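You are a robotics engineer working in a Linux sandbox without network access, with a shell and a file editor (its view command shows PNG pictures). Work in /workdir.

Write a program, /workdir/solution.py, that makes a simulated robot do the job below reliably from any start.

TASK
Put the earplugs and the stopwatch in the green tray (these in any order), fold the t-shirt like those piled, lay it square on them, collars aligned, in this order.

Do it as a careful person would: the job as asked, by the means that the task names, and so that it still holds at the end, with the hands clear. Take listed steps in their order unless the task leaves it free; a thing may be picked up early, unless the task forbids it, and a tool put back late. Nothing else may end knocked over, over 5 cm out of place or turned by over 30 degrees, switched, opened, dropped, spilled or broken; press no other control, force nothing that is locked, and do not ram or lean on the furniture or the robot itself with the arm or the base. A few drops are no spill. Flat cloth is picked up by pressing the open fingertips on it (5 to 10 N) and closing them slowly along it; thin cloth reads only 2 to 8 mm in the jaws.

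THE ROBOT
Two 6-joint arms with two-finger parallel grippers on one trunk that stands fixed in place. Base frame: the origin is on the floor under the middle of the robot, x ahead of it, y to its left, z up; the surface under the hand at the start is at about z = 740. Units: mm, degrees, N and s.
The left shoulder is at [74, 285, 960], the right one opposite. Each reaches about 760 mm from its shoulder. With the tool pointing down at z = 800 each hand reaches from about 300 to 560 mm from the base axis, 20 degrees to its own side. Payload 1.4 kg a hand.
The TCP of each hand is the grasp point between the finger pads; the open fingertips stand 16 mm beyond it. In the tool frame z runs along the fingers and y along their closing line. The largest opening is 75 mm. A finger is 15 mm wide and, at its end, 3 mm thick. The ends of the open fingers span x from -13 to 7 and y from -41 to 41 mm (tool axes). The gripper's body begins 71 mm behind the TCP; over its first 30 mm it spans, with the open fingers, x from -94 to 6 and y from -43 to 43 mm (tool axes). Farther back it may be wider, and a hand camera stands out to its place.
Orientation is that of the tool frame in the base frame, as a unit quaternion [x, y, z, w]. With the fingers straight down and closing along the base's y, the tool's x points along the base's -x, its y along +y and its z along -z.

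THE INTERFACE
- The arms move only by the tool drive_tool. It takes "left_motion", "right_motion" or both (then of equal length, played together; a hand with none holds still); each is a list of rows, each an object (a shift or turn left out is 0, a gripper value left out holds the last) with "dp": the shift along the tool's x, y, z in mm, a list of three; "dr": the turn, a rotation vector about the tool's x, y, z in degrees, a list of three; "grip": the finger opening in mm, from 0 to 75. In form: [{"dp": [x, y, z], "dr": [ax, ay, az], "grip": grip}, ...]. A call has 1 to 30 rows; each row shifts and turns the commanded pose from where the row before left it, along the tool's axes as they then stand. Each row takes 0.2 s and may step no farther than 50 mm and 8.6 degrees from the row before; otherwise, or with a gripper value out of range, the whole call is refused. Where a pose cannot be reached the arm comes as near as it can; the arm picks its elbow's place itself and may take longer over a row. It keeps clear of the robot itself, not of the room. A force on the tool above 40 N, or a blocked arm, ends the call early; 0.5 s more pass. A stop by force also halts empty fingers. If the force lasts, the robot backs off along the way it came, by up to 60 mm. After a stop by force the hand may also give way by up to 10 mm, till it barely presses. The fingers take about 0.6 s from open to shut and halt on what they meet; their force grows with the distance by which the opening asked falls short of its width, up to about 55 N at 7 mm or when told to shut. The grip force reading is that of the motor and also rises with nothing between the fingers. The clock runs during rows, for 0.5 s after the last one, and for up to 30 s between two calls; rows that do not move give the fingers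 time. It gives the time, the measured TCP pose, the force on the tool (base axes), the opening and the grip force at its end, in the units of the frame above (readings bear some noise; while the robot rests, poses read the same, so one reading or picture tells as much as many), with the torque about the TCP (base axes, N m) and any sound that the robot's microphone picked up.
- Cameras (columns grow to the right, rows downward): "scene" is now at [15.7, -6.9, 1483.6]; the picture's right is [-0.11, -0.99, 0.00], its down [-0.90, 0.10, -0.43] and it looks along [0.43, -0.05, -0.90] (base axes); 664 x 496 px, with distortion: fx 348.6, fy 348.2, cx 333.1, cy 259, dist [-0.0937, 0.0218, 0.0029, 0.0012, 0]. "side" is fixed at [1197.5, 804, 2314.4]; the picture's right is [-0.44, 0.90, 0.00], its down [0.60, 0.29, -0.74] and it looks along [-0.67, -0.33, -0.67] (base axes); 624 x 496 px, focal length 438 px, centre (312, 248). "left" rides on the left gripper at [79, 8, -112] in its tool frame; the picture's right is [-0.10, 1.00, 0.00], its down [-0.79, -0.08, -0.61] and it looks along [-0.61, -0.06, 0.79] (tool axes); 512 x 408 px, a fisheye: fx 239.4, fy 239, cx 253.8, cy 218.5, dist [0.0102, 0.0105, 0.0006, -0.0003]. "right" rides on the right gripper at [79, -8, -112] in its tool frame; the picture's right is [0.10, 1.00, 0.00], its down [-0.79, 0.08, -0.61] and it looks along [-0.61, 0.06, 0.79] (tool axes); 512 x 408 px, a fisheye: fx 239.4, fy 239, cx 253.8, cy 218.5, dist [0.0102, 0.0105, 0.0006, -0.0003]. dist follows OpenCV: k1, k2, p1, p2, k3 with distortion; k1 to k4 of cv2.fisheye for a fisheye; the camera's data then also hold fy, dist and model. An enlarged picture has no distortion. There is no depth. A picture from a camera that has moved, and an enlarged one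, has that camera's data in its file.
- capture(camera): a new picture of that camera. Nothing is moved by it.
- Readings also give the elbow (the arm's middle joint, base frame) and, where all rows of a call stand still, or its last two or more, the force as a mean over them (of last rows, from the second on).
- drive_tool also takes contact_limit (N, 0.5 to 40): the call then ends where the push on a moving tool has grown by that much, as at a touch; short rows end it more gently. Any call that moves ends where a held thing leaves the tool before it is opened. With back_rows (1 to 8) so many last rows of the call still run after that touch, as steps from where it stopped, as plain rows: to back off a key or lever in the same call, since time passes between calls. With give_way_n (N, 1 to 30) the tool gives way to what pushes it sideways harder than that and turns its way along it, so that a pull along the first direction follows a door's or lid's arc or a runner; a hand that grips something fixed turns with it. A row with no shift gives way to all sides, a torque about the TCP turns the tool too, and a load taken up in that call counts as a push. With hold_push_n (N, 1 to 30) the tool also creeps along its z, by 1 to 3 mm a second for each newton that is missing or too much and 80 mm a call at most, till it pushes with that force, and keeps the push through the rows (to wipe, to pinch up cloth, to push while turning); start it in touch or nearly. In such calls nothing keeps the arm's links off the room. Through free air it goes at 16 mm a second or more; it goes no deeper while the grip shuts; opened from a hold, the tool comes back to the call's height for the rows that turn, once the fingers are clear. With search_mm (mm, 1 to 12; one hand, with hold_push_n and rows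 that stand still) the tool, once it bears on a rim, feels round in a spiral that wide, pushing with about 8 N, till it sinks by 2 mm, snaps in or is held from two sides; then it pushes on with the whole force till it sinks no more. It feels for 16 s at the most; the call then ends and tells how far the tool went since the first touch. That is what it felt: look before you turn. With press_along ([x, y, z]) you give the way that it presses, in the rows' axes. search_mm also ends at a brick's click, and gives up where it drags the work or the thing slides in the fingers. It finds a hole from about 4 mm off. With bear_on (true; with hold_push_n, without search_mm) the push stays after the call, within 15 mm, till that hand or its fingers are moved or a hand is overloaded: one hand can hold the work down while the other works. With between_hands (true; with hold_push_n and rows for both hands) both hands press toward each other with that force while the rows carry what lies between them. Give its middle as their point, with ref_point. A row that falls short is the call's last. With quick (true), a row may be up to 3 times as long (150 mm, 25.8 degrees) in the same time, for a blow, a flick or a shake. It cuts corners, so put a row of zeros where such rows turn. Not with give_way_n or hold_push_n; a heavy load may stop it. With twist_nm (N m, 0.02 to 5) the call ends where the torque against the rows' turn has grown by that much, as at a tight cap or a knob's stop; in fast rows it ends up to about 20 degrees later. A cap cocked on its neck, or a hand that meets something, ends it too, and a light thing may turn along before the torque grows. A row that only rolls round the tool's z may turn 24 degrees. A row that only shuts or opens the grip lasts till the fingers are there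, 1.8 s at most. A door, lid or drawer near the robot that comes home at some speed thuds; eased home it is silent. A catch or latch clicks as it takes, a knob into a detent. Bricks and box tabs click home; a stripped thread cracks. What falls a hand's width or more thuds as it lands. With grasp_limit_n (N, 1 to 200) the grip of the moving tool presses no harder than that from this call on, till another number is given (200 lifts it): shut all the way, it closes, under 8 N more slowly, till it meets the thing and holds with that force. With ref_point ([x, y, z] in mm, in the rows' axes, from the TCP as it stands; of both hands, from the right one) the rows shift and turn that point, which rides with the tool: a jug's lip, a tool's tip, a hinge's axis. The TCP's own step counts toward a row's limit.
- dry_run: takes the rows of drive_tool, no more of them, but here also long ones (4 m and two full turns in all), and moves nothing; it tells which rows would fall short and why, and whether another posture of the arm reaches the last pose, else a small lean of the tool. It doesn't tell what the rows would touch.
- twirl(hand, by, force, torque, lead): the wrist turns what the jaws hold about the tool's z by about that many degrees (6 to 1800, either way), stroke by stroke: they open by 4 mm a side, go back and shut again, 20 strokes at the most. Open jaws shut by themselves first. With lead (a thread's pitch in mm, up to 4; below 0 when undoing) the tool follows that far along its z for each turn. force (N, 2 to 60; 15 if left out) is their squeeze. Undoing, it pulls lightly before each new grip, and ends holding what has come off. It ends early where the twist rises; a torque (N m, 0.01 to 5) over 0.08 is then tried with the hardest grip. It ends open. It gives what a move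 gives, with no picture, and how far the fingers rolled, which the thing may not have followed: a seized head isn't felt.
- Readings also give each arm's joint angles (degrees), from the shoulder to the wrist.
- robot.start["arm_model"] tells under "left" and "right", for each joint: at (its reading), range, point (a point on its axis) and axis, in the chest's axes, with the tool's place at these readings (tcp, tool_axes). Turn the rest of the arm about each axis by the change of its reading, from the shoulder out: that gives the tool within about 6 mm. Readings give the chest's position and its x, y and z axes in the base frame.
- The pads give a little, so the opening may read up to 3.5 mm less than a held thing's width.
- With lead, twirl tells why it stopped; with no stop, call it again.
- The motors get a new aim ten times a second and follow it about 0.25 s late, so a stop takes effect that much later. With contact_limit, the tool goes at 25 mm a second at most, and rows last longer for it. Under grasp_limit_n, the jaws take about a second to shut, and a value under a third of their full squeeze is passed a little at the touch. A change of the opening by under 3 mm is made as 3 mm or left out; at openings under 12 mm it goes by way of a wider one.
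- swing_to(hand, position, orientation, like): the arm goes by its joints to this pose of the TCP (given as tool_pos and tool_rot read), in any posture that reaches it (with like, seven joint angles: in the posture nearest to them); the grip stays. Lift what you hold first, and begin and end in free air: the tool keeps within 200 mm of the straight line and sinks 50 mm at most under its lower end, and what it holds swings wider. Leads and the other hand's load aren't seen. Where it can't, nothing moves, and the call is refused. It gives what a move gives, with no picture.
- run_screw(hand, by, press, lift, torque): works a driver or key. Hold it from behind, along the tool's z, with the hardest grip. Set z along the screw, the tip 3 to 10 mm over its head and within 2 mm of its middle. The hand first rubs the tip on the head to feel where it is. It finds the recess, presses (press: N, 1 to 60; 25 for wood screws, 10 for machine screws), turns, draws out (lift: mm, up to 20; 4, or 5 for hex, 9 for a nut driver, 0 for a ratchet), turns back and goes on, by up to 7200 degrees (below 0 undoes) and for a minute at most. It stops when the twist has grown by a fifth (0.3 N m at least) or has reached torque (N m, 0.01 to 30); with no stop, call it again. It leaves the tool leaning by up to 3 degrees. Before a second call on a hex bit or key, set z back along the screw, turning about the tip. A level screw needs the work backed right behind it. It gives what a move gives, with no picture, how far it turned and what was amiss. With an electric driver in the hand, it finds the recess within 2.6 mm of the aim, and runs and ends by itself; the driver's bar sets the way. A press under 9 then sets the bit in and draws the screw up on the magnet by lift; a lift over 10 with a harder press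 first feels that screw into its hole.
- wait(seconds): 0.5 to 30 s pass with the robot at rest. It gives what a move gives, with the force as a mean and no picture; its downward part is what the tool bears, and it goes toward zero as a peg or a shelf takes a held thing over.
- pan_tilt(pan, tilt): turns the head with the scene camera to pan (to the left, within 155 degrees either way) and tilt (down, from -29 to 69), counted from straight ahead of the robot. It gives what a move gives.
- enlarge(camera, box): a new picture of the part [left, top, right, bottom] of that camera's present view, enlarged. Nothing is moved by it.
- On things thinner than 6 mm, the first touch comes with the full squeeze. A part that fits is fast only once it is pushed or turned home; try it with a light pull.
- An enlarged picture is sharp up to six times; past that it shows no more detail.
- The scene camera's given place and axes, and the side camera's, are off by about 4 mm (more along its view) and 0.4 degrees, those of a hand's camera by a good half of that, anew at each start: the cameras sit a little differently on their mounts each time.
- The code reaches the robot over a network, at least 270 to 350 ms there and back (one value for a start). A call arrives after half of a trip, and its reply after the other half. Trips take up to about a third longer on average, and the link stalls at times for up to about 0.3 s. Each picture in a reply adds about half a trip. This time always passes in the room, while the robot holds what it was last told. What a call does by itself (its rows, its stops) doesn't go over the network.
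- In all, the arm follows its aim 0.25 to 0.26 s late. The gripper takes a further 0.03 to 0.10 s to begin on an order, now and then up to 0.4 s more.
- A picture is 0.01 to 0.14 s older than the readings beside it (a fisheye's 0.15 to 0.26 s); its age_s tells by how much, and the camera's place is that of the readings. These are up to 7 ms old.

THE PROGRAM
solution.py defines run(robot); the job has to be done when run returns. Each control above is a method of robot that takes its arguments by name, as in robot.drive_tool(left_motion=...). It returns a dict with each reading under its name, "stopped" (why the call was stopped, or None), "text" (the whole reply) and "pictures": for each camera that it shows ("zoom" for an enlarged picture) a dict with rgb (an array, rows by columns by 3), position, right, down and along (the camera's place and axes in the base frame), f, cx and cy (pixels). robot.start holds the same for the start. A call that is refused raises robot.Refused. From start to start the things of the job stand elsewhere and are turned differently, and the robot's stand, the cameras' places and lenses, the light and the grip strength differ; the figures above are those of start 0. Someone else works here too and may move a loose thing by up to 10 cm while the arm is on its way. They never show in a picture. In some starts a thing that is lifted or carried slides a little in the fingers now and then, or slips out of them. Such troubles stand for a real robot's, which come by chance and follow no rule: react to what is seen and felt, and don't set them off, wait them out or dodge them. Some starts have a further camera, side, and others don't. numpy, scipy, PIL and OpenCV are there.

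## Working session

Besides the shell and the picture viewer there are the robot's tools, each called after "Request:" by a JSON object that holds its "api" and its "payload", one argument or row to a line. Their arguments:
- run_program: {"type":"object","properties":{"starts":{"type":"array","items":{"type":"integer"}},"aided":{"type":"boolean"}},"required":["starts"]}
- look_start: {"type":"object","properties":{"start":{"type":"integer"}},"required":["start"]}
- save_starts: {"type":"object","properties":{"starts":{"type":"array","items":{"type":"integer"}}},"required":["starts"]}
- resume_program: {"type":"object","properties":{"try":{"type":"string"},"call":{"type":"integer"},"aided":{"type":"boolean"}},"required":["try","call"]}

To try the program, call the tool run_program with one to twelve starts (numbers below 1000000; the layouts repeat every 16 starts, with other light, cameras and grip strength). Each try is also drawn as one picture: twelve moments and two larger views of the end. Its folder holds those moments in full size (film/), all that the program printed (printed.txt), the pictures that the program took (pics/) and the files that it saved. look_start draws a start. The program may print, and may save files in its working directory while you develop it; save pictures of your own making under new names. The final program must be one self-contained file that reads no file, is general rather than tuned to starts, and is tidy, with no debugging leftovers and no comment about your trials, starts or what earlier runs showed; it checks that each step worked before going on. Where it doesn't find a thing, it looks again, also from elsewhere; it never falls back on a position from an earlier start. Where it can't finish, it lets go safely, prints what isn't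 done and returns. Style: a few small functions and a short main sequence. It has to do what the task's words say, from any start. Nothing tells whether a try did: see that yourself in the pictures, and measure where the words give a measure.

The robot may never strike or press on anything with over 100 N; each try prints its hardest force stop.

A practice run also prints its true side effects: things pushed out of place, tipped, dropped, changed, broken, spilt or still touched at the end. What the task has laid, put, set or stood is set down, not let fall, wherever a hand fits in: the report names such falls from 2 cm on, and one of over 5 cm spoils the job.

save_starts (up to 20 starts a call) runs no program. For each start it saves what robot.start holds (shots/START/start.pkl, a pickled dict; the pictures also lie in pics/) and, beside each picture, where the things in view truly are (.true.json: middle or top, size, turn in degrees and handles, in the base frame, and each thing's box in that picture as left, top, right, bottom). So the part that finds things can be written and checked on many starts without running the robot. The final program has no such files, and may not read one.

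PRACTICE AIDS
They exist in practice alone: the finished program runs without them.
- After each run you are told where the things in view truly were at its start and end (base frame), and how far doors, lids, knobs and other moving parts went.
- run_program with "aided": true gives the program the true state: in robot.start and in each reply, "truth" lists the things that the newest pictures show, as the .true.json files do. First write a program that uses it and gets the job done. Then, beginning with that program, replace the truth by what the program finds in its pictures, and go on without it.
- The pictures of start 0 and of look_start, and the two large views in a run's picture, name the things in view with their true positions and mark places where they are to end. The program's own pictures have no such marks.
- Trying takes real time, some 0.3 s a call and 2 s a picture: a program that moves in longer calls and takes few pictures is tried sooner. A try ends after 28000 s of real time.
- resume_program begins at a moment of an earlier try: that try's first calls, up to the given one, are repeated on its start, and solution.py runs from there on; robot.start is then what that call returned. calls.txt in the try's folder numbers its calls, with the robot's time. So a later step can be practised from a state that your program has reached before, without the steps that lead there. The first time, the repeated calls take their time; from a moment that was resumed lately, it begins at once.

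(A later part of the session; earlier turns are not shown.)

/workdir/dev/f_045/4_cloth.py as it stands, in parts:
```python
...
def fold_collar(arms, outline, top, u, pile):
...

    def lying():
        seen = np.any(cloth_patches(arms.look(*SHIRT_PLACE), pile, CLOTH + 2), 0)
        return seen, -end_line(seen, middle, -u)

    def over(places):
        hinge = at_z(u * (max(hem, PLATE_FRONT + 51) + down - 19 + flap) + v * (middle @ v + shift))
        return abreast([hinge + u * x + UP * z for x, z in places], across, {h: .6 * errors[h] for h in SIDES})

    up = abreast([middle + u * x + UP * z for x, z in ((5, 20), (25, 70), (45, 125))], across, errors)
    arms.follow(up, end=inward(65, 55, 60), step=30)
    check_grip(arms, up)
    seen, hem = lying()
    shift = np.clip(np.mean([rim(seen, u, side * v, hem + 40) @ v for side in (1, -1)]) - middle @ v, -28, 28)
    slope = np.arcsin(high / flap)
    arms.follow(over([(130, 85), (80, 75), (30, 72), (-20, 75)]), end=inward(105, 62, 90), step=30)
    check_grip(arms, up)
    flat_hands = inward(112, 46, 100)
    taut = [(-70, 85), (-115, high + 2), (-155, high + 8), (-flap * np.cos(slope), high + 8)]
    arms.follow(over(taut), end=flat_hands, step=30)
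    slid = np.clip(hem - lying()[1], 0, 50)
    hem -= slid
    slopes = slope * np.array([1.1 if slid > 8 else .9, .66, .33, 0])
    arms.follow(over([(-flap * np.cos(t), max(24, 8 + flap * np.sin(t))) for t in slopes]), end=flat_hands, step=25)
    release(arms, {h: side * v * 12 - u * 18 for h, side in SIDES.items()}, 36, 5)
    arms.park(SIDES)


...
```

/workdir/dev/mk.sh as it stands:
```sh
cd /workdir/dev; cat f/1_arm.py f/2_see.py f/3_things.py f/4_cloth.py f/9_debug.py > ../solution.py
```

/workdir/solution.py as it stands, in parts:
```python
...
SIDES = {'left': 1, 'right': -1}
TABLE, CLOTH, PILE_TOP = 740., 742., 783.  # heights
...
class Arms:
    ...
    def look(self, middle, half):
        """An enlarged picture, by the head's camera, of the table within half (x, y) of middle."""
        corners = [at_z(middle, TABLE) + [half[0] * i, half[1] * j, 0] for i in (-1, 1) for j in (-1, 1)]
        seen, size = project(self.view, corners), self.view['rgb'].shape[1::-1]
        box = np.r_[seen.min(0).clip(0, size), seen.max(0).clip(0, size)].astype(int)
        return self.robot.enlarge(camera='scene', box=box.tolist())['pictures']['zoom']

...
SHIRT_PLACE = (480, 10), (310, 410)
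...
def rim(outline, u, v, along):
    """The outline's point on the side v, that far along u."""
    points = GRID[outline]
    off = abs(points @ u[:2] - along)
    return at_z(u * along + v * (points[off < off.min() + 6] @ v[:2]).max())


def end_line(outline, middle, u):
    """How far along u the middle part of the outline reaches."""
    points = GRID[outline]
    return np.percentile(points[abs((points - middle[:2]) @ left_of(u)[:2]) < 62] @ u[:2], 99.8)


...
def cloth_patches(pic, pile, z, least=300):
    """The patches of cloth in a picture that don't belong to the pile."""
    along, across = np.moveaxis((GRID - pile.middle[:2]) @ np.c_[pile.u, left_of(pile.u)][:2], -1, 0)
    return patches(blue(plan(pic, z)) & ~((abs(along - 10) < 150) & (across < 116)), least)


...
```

```bash
cd /workdir/dev; cat f/1_arm.py; cat o1.py; python o1.py 045; cat ../runs/045_start169/printed.txt
```

```text
"""Puts the earplugs and the stopwatch in the tray, then folds the t-shirt and lays it on the pile.

The shirt lies face down with its collar away from the robot. Its sides are folded onto its back and the collar is
brought down to the hem; the packet is then towed round and carried to the pile by both hands.

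Places are in the base frame (mm) and angles in degrees. A hand's place is the middle between its fingertips.
"""
import re
from collections import namedtuple
from contextlib import suppress

import cv2
import numpy as np
from scipy.ndimage import binary_fill_holes, map_coordinates
from scipy.optimize import least_squares
from scipy.spatial.transform import Rotation

X, Y, UP = np.eye(3)
SIDES = {'left': 1, 'right': -1}
TABLE, CLOTH, PILE_TOP = 740., 742., 783.  # heights
OBSTACLES = {}  # name: middle, half size and top of a thing that has been seen


class Unfinished(Exception):
    """A step could not be done."""


class Missed(Exception):
    """The hands didn't get or keep the cloth and have let go, so the move may be tried anew."""


# ---------------------------------------------------------------- geometry

def unit(degrees):
    a = np.radians(degrees)
    return np.stack([np.cos(a), np.sin(a), 0 * a], -1)


def heading(d):
    return np.degrees(np.arctan2(d[..., 1], d[..., 0]))


def left_of(d):
    return np.cross(UP, d)


def at_z(p, z=CLOTH):
    return np.array([p[0], p[1], z])


def distance(p, q):
    return np.hypot(p[0] - q[0], p[1] - q[1])


def turn(axis, degrees=1.):
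    return Rotation.from_rotvec(axis * np.asarray(degrees, float)[..., None], degrees=True).as_matrix()


def rotvec(rot):
    return Rotation.from_matrix(rot).as_rotvec(degrees=True)


def angle(a, b):
    """The angle between two orientations."""
    return np.degrees(np.arccos(((a * b).sum((-2, -1)) / 2 - .5).clip(-1, 1)))


def tool(yaw=0, lean=0):
    """Orientation of a hand that faces yaw, its fingertips level and leaning that way."""
    return turn(UP, yaw) @ turn(Y, 180 - lean)


def leaning(yaw, lean, toward):
    """Orientation of a hand that faces yaw while its fingers lean toward another heading."""
    return turn(np.cross(unit(toward), UP), lean) @ tool(yaw)


# ---------------------------------------------------------------- model of the arms

BASE = {hand: np.array([60., 300. * side, 960.]) for hand, side in SIDES.items()}
SHOULDER, UPPER_ARM, FOREARM, WRIST_LINK = 20., 264., 252.2, 74.
TIP = np.array([-3., 0., 16.])  # from the TCP, in tool axes
WRIST = TIP + [44., 0., 166.3]
LOW, HIGH = np.array([[-88., -88., -90., -72., -86., -116.], [88., 118., 159., 99.5, 86., 116.]])
STIFF = np.array([80., 80., 80., 10., 10., 10.])  # N m per radian
PLAY = np.array([.45, 1.2, .9, 1.1, .8, .8])  # by this much friction holds each joint back
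REACH = 772
PLATE_FRONT, PLATE_SIDE, PLATE_TOP = 164, 440, 867  # the plate that the arms stand on
# Balls that cover a hand, in tool axes, and the radii of those along the arm followed by these.
BALLS = np.array([(-44, 0, -130), (-44, 0, -90), (-70, 25, -70), (-70, -25, -70), (-15, 25, -70), (-15, -25, -70),
                  (-15, 20, -25), (-15, -20, -25), (-3, 20, 5), (-3, -20, 5), (82, 0, -115), (40, 0, -113)]) - TIP
RADII = np.array([50] * 5 + [58] + [50] * 4 + [52] * 2 + [40] * 2 + [28] * 4 + [22, 22, 12, 12, 24, 10])
PARK = {'left': (np.array([250., 550, 930]), tool(50)), 'right': (np.array([220., -620, 930]), tool(-60))}


def inverse(hand, tip, rots):
    """Joint angles for each orientation, and the least margin that they leave to the arm's limits."""
    rots = rots.reshape(-1, 3, 3)
    wrist = tip - rots @ WRIST - BASE[hand]
    out, x, z = unit(heading(wrist)), rots[:, :, 0], rots[:, :, 2]
    pitch = np.arctan2(-z[:, 2], (z * out).sum(1))
    ahead = (wrist * out).sum(1) - SHOULDER - WRIST_LINK * np.cos(pitch)
    high = wrist[:, 2] + WRIST_LINK * np.sin(pitch)
    span = np.hypot(ahead, high)
    bend = np.arccos(np.clip((span ** 2 - UPPER_ARM ** 2 - FOREARM ** 2) / (2 * UPPER_ARM * FOREARM), -1, 1))
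    lift = np.arctan2(ahead, high) - np.arctan2(FOREARM * np.sin(bend), UPPER_ARM + FOREARM * np.cos(bend))
    unrolled = -out * np.sin(pitch)[:, None] - UP * np.cos(pitch)[:, None]
    roll = np.arctan2((np.cross(z, unrolled) * x).sum(1), (unrolled * x).sum(1))
    sway = np.arcsin((z * left_of(out)).sum(1).clip(-1, 1))
    q = np.c_[heading(wrist), np.degrees(np.c_[lift, bend, np.pi / 2 + pitch - lift - bend, sway, roll])]
    return q, np.minimum(np.minimum(q - LOW, HIGH - q).min(1), (UPPER_ARM + FOREARM - span) * .4)


def solve(hand, tip, rot):
    return inverse(hand, tip, rot)[0][0]


def forward(hand, q):
    """The hand's place and orientation and the places of shoulder, elbow and wrist, for each row of joint angles."""
    q = np.atleast_2d(q)
    out = unit(q[:, 0])
    joints = [BASE[hand] + SHOULDER * out]
    for length, slope in zip((UPPER_ARM, FOREARM, WRIST_LINK), np.radians(np.cumsum(q[:, 1:4], 1)).T):
        joints.append(joints[-1] + length * (out * np.sin(slope)[:, None] + UP * np.cos(slope)[:, None]))
    rots = turn(UP, q[:, 0]) @ turn(Y, q[:, 1:4].sum(1)) @ turn(X, -q[:, 4]) @ turn(UP, q[:, 5])
    return joints[-1] + rots @ WRIST, rots, np.stack(joints, 1)


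def jacobian(hand, q):
    """How the hand shifts and turns (rows) for a degree of each joint (columns)."""
    tips, rots, _ = forward(hand, q + np.r_[np.zeros((1, 6)), np.eye(6) * .01])
    return np.c_[tips[1:] - tips[0], rotvec(rots[1:] @ rots[0].T)].T / .01


def bearing(hand, q, force):
    """What to add to the joints' aim so that the soft arm presses down with this force, within a safe offset."""
    lever = np.degrees(jacobian(hand, q)[2]) / 1000  # rise in m for a radian
    return np.degrees(-min(force, .056 / (lever ** 2 / STIFF).sum()) * lever / STIFF)


def hull(opening):
    """Corners of the fingers, the gripper and its camera, from the fingertips in tool axes."""
    g = opening / 2
    rings = [(16, -13, 7, g + 3.5), (-10, -34, 7, g + 8.5), (-37, -55, 7, g + 12.5), (-59, -94, 7, 62),
             (-85, -94, 7, 43), (-109, -90, 15, 32), (-174, -76, -12, 32)]
    body = [(x, y, z) for z, back, front, half in rings for x in (back, front) for y in (-half, half)]
    camera = [(x, y, z) for x in (66, 98) for y in (-16, 16) for z in (-130, -98)]
    return np.array(body + camera + [(35, 0, -112)]) - TIP


def clearance(tip, rots, opening, sink):
    """Least distance of the hand from the robot's plate (after sinking by sink), the table and the obstacles."""
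    x, y, z = np.moveaxis(rots @ hull(opening).T + np.reshape(tip, (-1, 3, 1)), 1, 0)
    room = np.maximum(np.maximum(x - PLATE_FRONT, abs(y) - PLATE_SIDE), z - sink - PLATE_TOP).min(1)
    x, y, z = x[:, 8:], y[:, 8:], z[:, 8:]
    room = np.minimum(room, z.min(1) - TABLE - 8)
    for middle, half, top in OBSTACLES.values():
        beside = np.maximum(abs(x - middle[0]) - half[0], abs(y - middle[1]) - half[1])
        room = np.minimum(room, np.maximum(beside, z - top).min(1))
    return room


def elbow_room(hand, q, tip, rots):
    """Distance by which the hand and its camera clear their own upper arm."""
    slope, out = np.radians(q[:, 1:2]), unit(q[:, 0])
    arm = (out * np.sin(slope) + UP * np.cos(slope))[:, None]
    parts = (tip - BASE[hand] - SHOULDER * out)[:, None] + BALLS[2:11] @ rots.transpose(0, 2, 1)
    along = (parts * arm).sum(-1, keepdims=True).clip(0, UPPER_ARM)
    return (np.linalg.norm(parts - along * arm, axis=-1) - RADII[-10:-1] - ([60] * 8 + [40])).min(1)


def apart(left, right):
    """Least distance between the two arms at these joint angles."""
    def balls(hand, q):
        tips, rots, p = forward(hand, q)
        links = [p[:, i:i + 1] + (p[:, i + 1:i + 2] - p[:, i:i + 1]) * np.arange(0, 1, .2)[:, None] for i in (0, 1)]
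        return np.concatenate([*links, p[:, 2:], tips[:, None] + BALLS @ rots.transpose(0, 2, 1)], 1).astype(np.float32)

    a, b = balls('left', left), balls('right', right)
    squares = (a * a).sum(-1)[:, :, None] + (b * b).sum(-1)[:, None] - 2 * a @ b.transpose(0, 2, 1)
    return (np.sqrt(squares.clip(0)) - RADII[:, None] - RADII).min((1, 2))


def other(hand):
    return 'right' if hand == 'left' else 'left'


def strain(hand, tip, rots, margin=6, opening=45, sink=0, beside=None):
    """Joint angles for each orientation, and a price for nearing limits, obstacles or the other arm's angles beside."""
    q, room = inverse(hand, tip, rots)
    free = np.minimum(clearance(tip, rots, opening, sink), elbow_room(hand, q, tip, rots))
    price = 20 * (np.maximum(margin - room, 0) + np.maximum(6 - free, 0))
    if beside is not None:
        price += 3 * np.maximum(46 - apart(**{hand: q, other(hand): beside}), 0)
    return q, price


def spread_turns(count, most):
    axes = np.random.default_rng(0).normal(size=(count, 3))
    return turn(axes / np.linalg.norm(axes, axis=1)[:, None], most * np.linspace(0, 1, count) ** .7)


NUDGES = spread_turns(2500, 120), spread_turns(500, 24), spread_turns(500, 6)


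def nearest(hand, tip, like, level=False, **limits):
    """The orientation that reaches tip freely and is least turned from like; with level, its jaws slope the same."""
    best = like
    for nudges in NUDGES:
        rots = nudges @ best
        slope = level * 600 * abs(rots[:, 2, 1] - like[2, 1])
        best = rots[np.argmin(strain(hand, tip, rots, **limits)[1] + angle(rots, like) + slope)]
    return best


def postures(tips, likes, **limits):
    """Joint angles that bring each hand to its tip, near its liked orientation and clear of the other hand."""
    q = {}
    for hand in 2 * sorted(tips, reverse=True):
        if hand not in q or len(q) == 2 and apart(**q)[0] < 44:
            rot = nearest(hand, tips[hand], likes[hand], beside=q.get(other(hand)), **limits)
            q[hand] = solve(hand, tips[hand], rot)
    return q


# ---------------------------------------------------------------- driving the arms

class Arms:
    """Moves the arms through stations. A station maps hands to joint aims and may set 'grip', 'step' and 'rows'."""

    def __init__(self, robot):
        self.robot, self.last, self.view, self.adrift = robot, robot.start, None, set(SIDES)
        self.aim = {hand: self.joints(hand) for hand in SIDES}
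        self.sightings = []  # hand, joint angles, and the hand's error as its camera saw it there

    def pose(self, hand):
        rot = Rotation.from_quat(self.last[hand + '_tool_rot']).as_matrix()
        return self.last[hand + '_tool_pos'] + rot @ TIP, rot

    def joints(self, hand):
        return solve(hand, *self.pose(hand))

    def gap(self, hand):
        return self.last[hand + '_finger_gap']

    def steered(self, hand, q):
        """The aim that brings the sticky joints from where they are to q."""
        now = self.joints(hand)
        lag, way = self.aim[hand] - now, np.sign(q - now)
        return np.where(abs(q - now) < .1, self.aim[hand], q + np.where(way * lag > .5 * PLAY, lag, way * PLAY))

    def rows(self, station, hands):
        """The rows that lead from the present aims to the station's, which become the aims."""
        ends, count = {hand: station.get(hand, self.aim[hand]) for hand in hands}, station.get('rows', 1)
        for hand in hands:
            tips, rots, _ = forward(hand, np.linspace(self.aim[hand], ends[hand], 9))
            shift = np.linalg.norm(np.diff(tips, axis=0), axis=1).max() / station.get('step', 44)
            count = max(count, int(np.ceil(8 * max(shift, angle(rots[:-1], rots[1:]).max() / 8.2))))
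        rows = [{} for _ in range(count)]
        for hand in hands:
            tips, rots, _ = forward(hand, np.linspace(self.aim[hand], ends[hand], count + 1))
            for row, shift, a, b in zip(rows, np.diff(tips - rots @ TIP, axis=0), rots, rots[1:]):
                row[hand] = {'dp': (a.T @ shift).tolist(), 'dr': rotvec(a.T @ b).tolist()}
            if 'grip' in station and hand in station:
                rows[0][hand]['grip'] = float(station['grip'])
        self.aim.update(ends)
        return rows

    def go(self, *stations, **options):
        """Plays the stations and tells whether all went well. One that is out of reach is skipped."""
        hands = [hand for hand in SIDES if any(hand in station for station in stations)]
        rows = [(i, row) for i, station in enumerate(stations) for row in self.rows(station, hands)]
        for first in range(0, len(rows) if hands else 0, 30):
            part = rows[first:first + 30]
            motions = {hand + '_motion': [row[hand] for _, row in part] for hand in hands}
            self.last = self.robot.drive_tool(**motions, **options)
            short = re.search(r'out of reach.*?row (\d+)', self.last['text'])
            if self.last['stopped'] or short:
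                halted = SIDES if self.last['stopped'] else hands  # a stop resets the idle hand's aim as well
                self.aim.update({hand: self.joints(hand) for hand in halted})
                self.adrift.update(halted)
                if short:
                    self.go(*stations[part[min(int(short[1]), len(part)) - 1][0] + 1:], **options)
                return False
        return True

    def path(self, ways, end=None, likes=None, step=35, opening=10):
        """Stations along each hand's way, in the orientations likes or else turning evenly toward end."""
        def rots(q):
            return {h: forward(h, q[h])[1][0] for h in ways}

        q, lead, stations = {h: self.joints(h) for h in ways}, dict.fromkeys(ways, 0), []
        count = len(next(iter(ways.values())))
        if not likes:
            end = rots(postures({h: way[-1] for h, way in ways.items()}, end or rots(q), opening=opening))
        for i in range(count):
            like = {h: likes[h][i] if likes else rot @ turn(rotvec(rot.T @ end[h]), 1 / (count - i))
                    for h, rot in rots(q).items()}
            was, q = q, postures({h: way[i] for h, way in ways.items()}, like, opening=opening)
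            lead = {h: np.clip(lead[h] + 2 * (q[h] - was[h]), -PLAY, PLAY) for h in ways}
            stations.append({'step': step, **{h: q[h] + lead[h] for h in ways}})
        return stations

    def follow(self, ways, **manner):
        return self.go(*self.path(ways, **manner))

    def settle(self, hand, tip, rot, step=8, tries=1):
        """Brings a hand to rest as exactly as can be at a pose close by, unless it lands on something first."""
        q = solve(hand, tip, nearest(hand, tip, rot, level=True, margin=2, opening=self.gap(hand)))
        for _ in range(tries):
            free = self.go({hand: self.steered(hand, q), 'step': step}, {'rows': 1})
            if not free or self.last[hand + '_force'][2] > 8 or np.linalg.norm(self.pose(hand)[0] - tip) < 4.5:
                break

    def set_grip(self, hand, opening, force):
        """Stops pressing down and works the fingers where they are. Tells whether they hold something."""
        tip, rot = self.pose(hand)
        eased = {hand: solve(hand, tip + UP * 4, rot), 'rows': 3}
        self.go(eased, {**eased, 'grip': opening, 'rows': 4 if opening else 6}, grasp_limit_n=force)
        return self.holding(hand)

    def holding(self, hand):
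        return self.gap(hand) > 35 and self.last[hand + '_grasp_force'] > 5

    def travel(self, goals, **more):
        """Takes the hands through free air to their joint aims, in the order that keeps the arms farthest apart."""
        def room(order):
            at, least = dict(self.aim), 55
            for move in order:
                least = min(least, apart(**{h: np.linspace(at[h], move.get(h, at[h]), 12) for h in SIDES}).min())
                at.update(move)
            return least

        singly = [{hand: q} for hand, q in goals.items()]
        order = max([goals], singly, singly[::-1], key=room)
        if not any(self.go(*[{**move, **more} for move in order], {'rows': 1}) for _ in range(2)):
            raise Unfinished('an arm is blocked')

    def home(self):
        """Swings each hand whose aim isn't known exactly to its parking pose."""
        for hand in sorted(self.adrift):
            tip, rot = PARK[hand]
            self.last = self.robot.swing_to(hand=hand, position=(tip - rot @ TIP).tolist(),
                                            orientation=Rotation.from_matrix(rot).as_quat().tolist())
            self.aim[hand] = self.joints(hand) if self.last['stopped'] else solve(hand, tip, rot)
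        self.adrift.clear()

    def park(self, hands):
        self.travel({hand: solve(hand, *PARK[hand]) for hand in hands})
        self.home()

    def clear_view(self):
        """Swings the arms out of the way and turns the head to the table."""
        self.home()
        self.robot.pan_tilt(pan=0, tilt=62)
        self.view = self.capture('scene')

    def capture(self, camera):
        return self.robot.capture(camera=camera)['pictures'][camera]

    def look(self, middle, half):
        """An enlarged picture, by the head's camera, of the table within half (x, y) of middle."""
        corners = [at_z(middle, TABLE) + [half[0] * i, half[1] * j, 0] for i in (-1, 1) for j in (-1, 1)]
        seen, size = project(self.view, corners), self.view['rgb'].shape[1::-1]
        box = np.r_[seen.min(0).clip(0, size), seen.max(0).clip(0, size)].astype(int)
        return self.robot.enlarge(camera='scene', box=box.tolist())['pictures']['zoom']

    def let_go(self):
        """Lowers whatever a hand still holds till it touches, then opens and lifts the hand."""
        for hand in SIDES:
            self.aim[hand] = self.joints(hand)
        shut = [hand for hand in SIDES if self.gap(hand) < 30 or self.holding(hand)]
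        if shut:
            self.go(*self.path({hand: [at_z(self.pose(hand)[0], TABLE + 10)] for hand in shut}), contact_limit=10)
            for hand in shut:
                self.set_grip(hand, 70, 200)
            self.follow({hand: [at_z(self.pose(hand)[0], PILE_TOP + 90)] for hand in shut})


import sys, glob, json, cv2, numpy as np
from dbg import m
def load(f):
    p = {k: (np.array(v) if isinstance(v, list) else v) for k, v in json.load(open(f[:-3] + 'json')).items()}
    p['rgb'] = cv2.imread(f)[..., ::-1].copy(); return p
def pics(d):
    F = sorted(glob.glob(d + '/pics/*.png')); K = [f.split('_')[-1][:-4] for f in F]
    pairs = [i for i in range(4, len(K) - 1) if K[i] == 'left' and K[i + 1] == 'right']
    return F, K, pairs
if __name__ == '__main__':
  for run in sys.argv[1:]:
    for d in sorted(glob.glob(f'/workdir/runs/{run}_start*'), key=lambda d: int(d.split('start')[-1])):
        try:
            F, K, pairs = pics(d); c, k = pairs[-2], pairs[-1]
            pp = load(F[k - 1]); o = m.solid(m.patches(m.blue(m.plan(pp, 768)), 25000)[0]); e, u, w = m.long_axis(o, m.X, .15, .8)
            pile = m.Packet(m.at_z(e - u * 118 + m.left_of(u) * 4, 783), u, 243, w)
            strip = m.solid(m.cloth_patches(load(F[c - 1]), pile, 744, 25000)[0]); top, u, sw = m.long_axis(strip, m.X, .1, .88); v = m.left_of(u)
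            out = []
            for j in (2, 3):
                seen = np.any(m.cloth_patches(load(F[c + j]), pile, 744), 0); hem = -m.end_line(seen, top, -u)
                s = [m.rim(seen, u, side * v, hem + 40) @ v - top @ v for side in (1, -1)]; out.append((hem, *s))
            o = m.solid(m.cloth_patches(load(F[c + 4]), pile, 753, 20000)[0]); end = -m.end_line(o, top, -u)
            s = [m.rim(o, u, side * v, end + 64) @ v - top @ v for side in (1, -1)]
            f = [m.rim(o, u, side * v, end + 190) @ v - top @ v for side in (1, -1)]
            print(run, d.split('start')[-1], 'u%3.0f' % m.heading(u), 'hem1 %-14s hem2 %-14s top %-14s fold %-10s' % (m.ints(out[0]), m.ints(out[1]), m.ints([end, *s]), m.ints(f)), 'off %3.0f along %3.0f' % (np.mean(s) - np.mean(out[1][1:]), end - out[1][0]))
        except Exception as ex: print(d, repr(ex))
045 158 u  2 hem1 305,74,-135    hem2 294,80,-130    top 286,82,-143    fold 77,-131    off  -5 along  -8
045 160 u  2 hem1 325,83,-127    hem2 313,87,-129    top 297,87,-137    fold 75,-139    off  -4 along -17
045 161 u  2 hem1 296,119,-70    hem2 284,117,-77    top 275,118,-88    fold 105,-92    off  -5 along  -9
045 162 u  1 hem1 307,65,-125    hem2 300,65,-127    top 294,70,-141    fold 68,-132    off  -5 along  -6
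045 163 u  1 hem1 303,130,-85    hem2 298,127,-86    top 290,125,-100   fold 112,-103   off  -8 along  -9
045 165 u  5 hem1 326,94,-122    hem2 316,98,-124    top 282,96,-128    fold 97,-114    off  -3 along -34
045 166 u  3 hem1 312,123,-81    hem2 301,127,-81    top 282,119,-99    fold 106,-99    off -13 along -20
045 167 u -0 hem1 302,83,-145    hem2 300,87,-145    top 293,86,-157    fold 84,-141    off  -7 along  -7
045 169 u -1 hem1 331,110,-59    hem2 268,87,-93     top 250,117,-99    fold 131,-63    off  12 along -18
045 171 u  3 hem1 320,114,-99    hem2 315,117,-98    top 299,120,-109   fold 109,-103   off  -4 along -16
045 173 u  3 hem1 309,75,-144    hem2 304,75,-144    top 284,80,-141    fold 79,-133    off   3 along -20
045 185 u  3 hem1 342,112,-73    hem2 298,100,-95    top 283,109,-99    fold 120,-76    off   2 along -15
Stopped: the shirt does not lie smooth and square on the pile. Not done: lay it square on the pile.
```

```bash
cd /workdir/dev; timeout 100 python o1.py 039 040 043 044 | awk '{print}' ; grep -n "def rim" -A14 f/2_see.py; grep -n "def end_line" -A14 f/2_see.py; grep -n "SHIRT_LENGTH *[=,]" f/*.py | head -3
```

```text
039 122 u -1 hem1 303,116,-56    hem2 289,115,-60    top 285,126,-84    fold 120,-79    off  -7 along  -4
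039 123 u  2 hem1 321,127,-82    hem2 316,130,-82    top 297,125,-92    fold 109,-93    off  -8 along -19
039 124 u  0 hem1 329,88,-122    hem2 319,90,-123    top 310,93,-128    fold 92,-117    off  -1 along  -9
039 125 u  1 hem1 319,80,-136    hem2 314,86,-134    top 289,88,-139    fold 83,-135    off  -1 along -25
039 126 u -0 hem1 310,78,-145    hem2 298,81,-144    top 276,86,-146    fold 85,-131    off   2 along -22
039 127 u -0 hem1 326,111,-102   hem2 321,111,-103   top 317,108,-114   fold 105,-100   off  -7 along  -5
039 128 u  3 hem1 312,70,-134    hem2 303,75,-131    top 304,75,-149    fold 63,-147    off  -9 along   1
039 129 u  2 hem1 301,130,-90    hem2 290,127,-92    top 274,125,-105   fold 118,-95    off  -7 along -16
039 130 u -0 hem1 313,71,-154    hem2 305,74,-157    top 293,77,-151    fold 75,-140    off   5 along -12
039 131 u  5 hem1 301,120,-79    hem2 285,123,-80    top 269,128,-106   fold 106,-102   off -10 along -16
039 132 u  1 hem1 343,86,-106    hem2 331,88,-107    top 295,92,-110    fold 85,-110    off   1 along -36
039 133 u -0 hem1 327,77,-130    hem2 323,81,-133    top 301,80,-142    fold 86,-127    off  -5 along -22
040 134 u  2 hem1 315,117,-83    hem2 299,119,-86    top 278,114,-102   fold 99,-101    off -11 along -21
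040 135 u  1 hem1 313,83,-141    hem2 310,89,-138    top 296,87,-150    fold 84,-134    off  -7 along -14
040 136 u  3 hem1 297,105,-109   hem2 296,109,-112   top 280,101,-128   fold 98,-122    off -12 along -16
040 137 u  0 hem1 331,106,-86    hem2 297,99,-99     top 283,111,-104   fold 118,-84    off   4 along -14
040 138 u  3 hem1 314,125,-72    hem2 309,125,-79    top 299,125,-91    fold 115,-88    off  -6 along -10
040 139 u  4 hem1 321,123,-87    hem2 309,127,-91    top 282,128,-107   fold 115,-99    off  -8 along -26
040 140 u  1 hem1 331,77,-125    hem2 305,79,-127    top 292,91,-140    fold 79,-131    off  -1 along -13
040 141 u  3 hem1 324,66,-140    hem2 320,67,-139    top 309,81,-141    fold 76,-131    off   6 along -11
040 142 u  1 hem1 295,85,-122    hem2 289,87,-128    top 267,97,-132    fold 93,-119    off   3 along -22
040 143 u  2 hem1 320,111,-94    hem2 283,103,-109   top 254,110,-109   fold 126,-82    off   3 along -28
040 144 u -0 hem1 282,78,-124    hem2 277,81,-127    top 269,84,-132    fold 78,-134    off  -1 along  -7
040 149 u  3 hem1 322,99,-117    hem2 309,96,-123    top 265,96,-124    fold 97,-112    off  -1 along -44
043 145 u  4 hem1 292,131,-81    hem2 289,134,-82    top 281,125,-102   fold 117,-98    off -14 along  -8
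043 146 u -1 hem1 308,74,-144    hem2 304,74,-144    top 289,80,-144    fold 80,-133    off   3 along -15
043 147 u  4 hem1 310,126,-80    hem2 301,125,-83    top 277,131,-95    fold 117,-88    off  -3 along -24
043 148 u  2 hem1 333,98,-107    hem2 328,99,-110    top 307,101,-119   fold 92,-109    off  -4 along -22
043 150 u  0 hem1 326,130,-72    hem2 319,130,-75    top 296,120,-92    fold 114,-86    off -14 along -22
043 151 u  1 hem1 304,81,-130    hem2 303,83,-129    top 290,86,-143    fold 85,-131    off  -5 along -13
043 152 u  4 hem1 298,93,-106    hem2 295,94,-107    top 284,86,-134    fold 85,-121    off -17 along -12
043 153 u  0 hem1 334,104,-97    hem2 318,103,-103   top 295,115,-103   fold 115,-86    off   6 along -23
043 154 u  3 hem1 310,137,-76    hem2 305,139,-78    top 296,135,-90    fold 121,-88    off  -8 along -10
043 155 u  2 hem1 311,131,-78    hem2 305,131,-80    top 291,126,-94    fold 116,-86    off  -9 along -14
043 156 u  1 hem1 338,88,-116    hem2 322,90,-117    top 309,93,-131    fold 82,-127    off  -5 along -14
043 157 u -0 hem1 326,71,-149    hem2 322,72,-150    top 317,80,-147    fold 73,-137    off   5 along  -4
044 500005 u  3 hem1 306,54,-109    hem2 294,54,-111    top 270,75,-138    fold 76,-127    off  -3 along -24
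044 500008 u  1 hem1 314,115,-89    hem2 307,119,-98    top 298,117,-110   fold 115,-97    off  -7 along  -9
044 500009 u  1 hem1 335,136,-58    hem2 322,134,-62    top 297,128,-82    fold 124,-65    off -13 along -25
044 500014 u -0 hem1 308,96,-135    hem2 305,98,-135    top 290,105,-136   fold 106,-118   off   3 along -15
044 500015 u  1 hem1 325,106,-93    hem2 321,106,-98    top 298,105,-111   fold 104,-99    off  -8 along -22
044 500016 u  2 hem1 319,78,-135    hem2 313,86,-135    top 304,87,-148    fold 83,-138    off  -6 along  -9
044 731008 u -0 hem1 322,75,-135    hem2 317,78,-138    top 295,90,-138    fold 80,-130    off   6 along -22
044 731015 u  3 hem1 311,82,-127    hem2 306,84,-133    top 302,90,-131    fold 94,-118    off   4 along  -5
044 731017 u  1 hem1 341,123,-80    hem2 322,116,-88    top 306,121,-100   fold 125,-82    off  -4 along -16
044 731018 u  3 hem1 319,133,-75    hem2 313,134,-76    top 290,129,-97    fold 114,-91    off -13 along -23
044 731020 u  2 hem1 336,84,-122    hem2 322,86,-120    top 308,88,-135    fold 87,-123    off  -6 along -13
044 731021 u  2 hem1 320,70,-124    hem2 314,71,-127    top 311,77,-133    fold 72,-127    off  -0 along  -3
152:def rim(outline, u, v, along):
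153-    """The outline's point on the side v, that far along u."""
154-    points = GRID[outline]
155-    off = abs(points @ u[:2] - along)
156-    return at_z(u * along + v * (points[off < off.min() + 6] @ v[:2]).max())
157-
158-
159-def end_line(outline, middle, u):
160-    """How far along u the middle part of the outline reaches."""
161-    points = GRID[outline]
162-    return np.percentile(points[abs((points - middle[:2]) @ left_of(u)[:2]) < 62] @ u[:2], 99.8)
163-
164-
165-def long_axis(outline, u, first, last):
166-    """Far end, direction and width of a shape that lies roughly along u, from these shares of its two sides."""
159:def end_line(outline, middle, u):
160-    """How far along u the middle part of the outline reaches."""
161-    points = GRID[outline]
162-    return np.percentile(points[abs((points - middle[:2]) @ left_of(u)[:2]) < 62] @ u[:2], 99.8)
163-
164-
165-def long_axis(outline, u, first, last):
166-    """Far end, direction and width of a shape that lies roughly along u, from these shares of its two sides."""
167-    points = GRID[outline]
168-    along, across = points @ u[:2], points @ left_of(u)[:2]
169-    cuts = along.min() + np.linspace(first, last, 30) * np.ptp(along)
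170-    sides = np.array([(across[abs(along - cut) < 2].max(), across[abs(along - cut) < 2].min()) for cut in cuts])
171-    middle = u * cuts.mean() + left_of(u) * sides.mean()
172-    u = unit(heading(u) + np.degrees(np.arctan(np.polyfit(cuts, sides.mean(1), 1)[0])))
173-    return at_z(middle + u * ((points @ u[:2]).max() - middle @ u)), u, np.ptp(sides.mean(0))
f/2_see.py:185:SHIRT_LENGTH, HEM_TO_CUFF = 487, 386
```

```bash
cd /workdir/dev; python - <<'EOF'
p='f/4_cloth.py'; s=open(p).read()
def sub(o,n):
    global s
    assert s.count(o)==1,o
    s=s.replace(o,n)
sub('''    def lying():
        seen = np.any(cloth_patches(arms.look(*SHIRT_PLACE), pile, CLOTH + 2), 0)
        return seen, -end_line(seen, middle, -u)
''','''    def lying():
        """How far along u the hem lies now, and how far to the left of where the hands took hold."""
        seen = np.any(cloth_patches(arms.look(*SHIRT_PLACE), pile, CLOTH + 2), 0)
        along = -end_line(seen, middle, -u)
        sides = [rim(seen, u, side * v, along + 40) @ v for side in SIDES.values()]
        return along, np.clip(np.mean(sides) - middle @ v, -28, 28)
''')
sub('''    seen, hem = lying()
    shift = np.clip(np.mean([rim(seen, u, side * v, hem + 40) @ v for side in (1, -1)]) - middle @ v, -28, 28)
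''','''    hem, shift = lying()
''')
sub('''    slid = np.clip(hem - lying()[1], 0, 50)
''','''    drawn, shift = lying()
    slid = np.clip(hem - drawn, 0, 50)
''')
open(p,'w').write(s)
EOF
sh mk.sh; timeout 120 python fake8.py 10 7 | tail -8; cat f/[1-4]*.py > ../solution.py; awk 'length>120' ../solution.py; python -m pyflakes ../solution.py 2>&1 | head; diff final_045.py ../solution.py; cp ../solution.py final_046.py; cp -r f f_046
```

```text
[drop -15 tilt 1] see 0,0,0 see 0,0,0 | l earp 271,202 0,0>-12,0 gap 48 off 0,0,0 put 465,371,740 off -1,0,-12 F 0
[drop -12 tilt 0] see -4,0,2/-0 see 1,0,-1/-0 | r stop 697,-322 0,44>0,44 gap 48 off 0,0,0 put 274,209,740 off -4,-9,-19 F 0
[drop -19 tilt 2] see 1,2,3/69 see 0,0,-1/69 | l stop 271,202 -88,8>-8,8 gap 48 off 0,0,0 put 541,370,741 off -3,0,-13 F 0
[drop -14 tilt 1] sleeve 4 sleeve 4 strip 683,-12,205 collar 4 4 
packet 414,-51,179,233,211 _round 4 
packet 335,-11,-12,232,210 pile 306,-374,10,200 [l4 r4] [l4 r4] [l4 r4] [l4 r4]  4 4 0,0,1 0,0,0 
packet 305,-384,11,229,199 
T 308 cpu 42 apart 37 {'jar': array([-41.,   0.,   0.]), 'sw': array([35., -0.,  0.])}
python3.13: No module named pyflakes
1026a1027
>         """How far along u the hem lies now, and how far to the left of where the hands took hold."""
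1028c1029,1031
<         return seen, -end_line(seen, middle, -u)
---
>         along = -end_line(seen, middle, -u)
>         sides = [rim(seen, u, side * v, along + 40) @ v for side in SIDES.values()]
>         return along, np.clip(np.mean(sides) - middle @ v, -28, 28)
1037,1038c1040
<     seen, hem = lying()
<     shift = np.clip(np.mean([rim(seen, u, side * v, hem + 40) @ v for side in (1, -1)]) - middle @ v, -28, 28)
---
>     hem, shift = lying()
1045c1047,1048
<     slid = np.clip(hem - lying()[1], 0, 50)
---
>     drawn, shift = lying()
>     slid = np.clip(hem - drawn, 0, 50)
```

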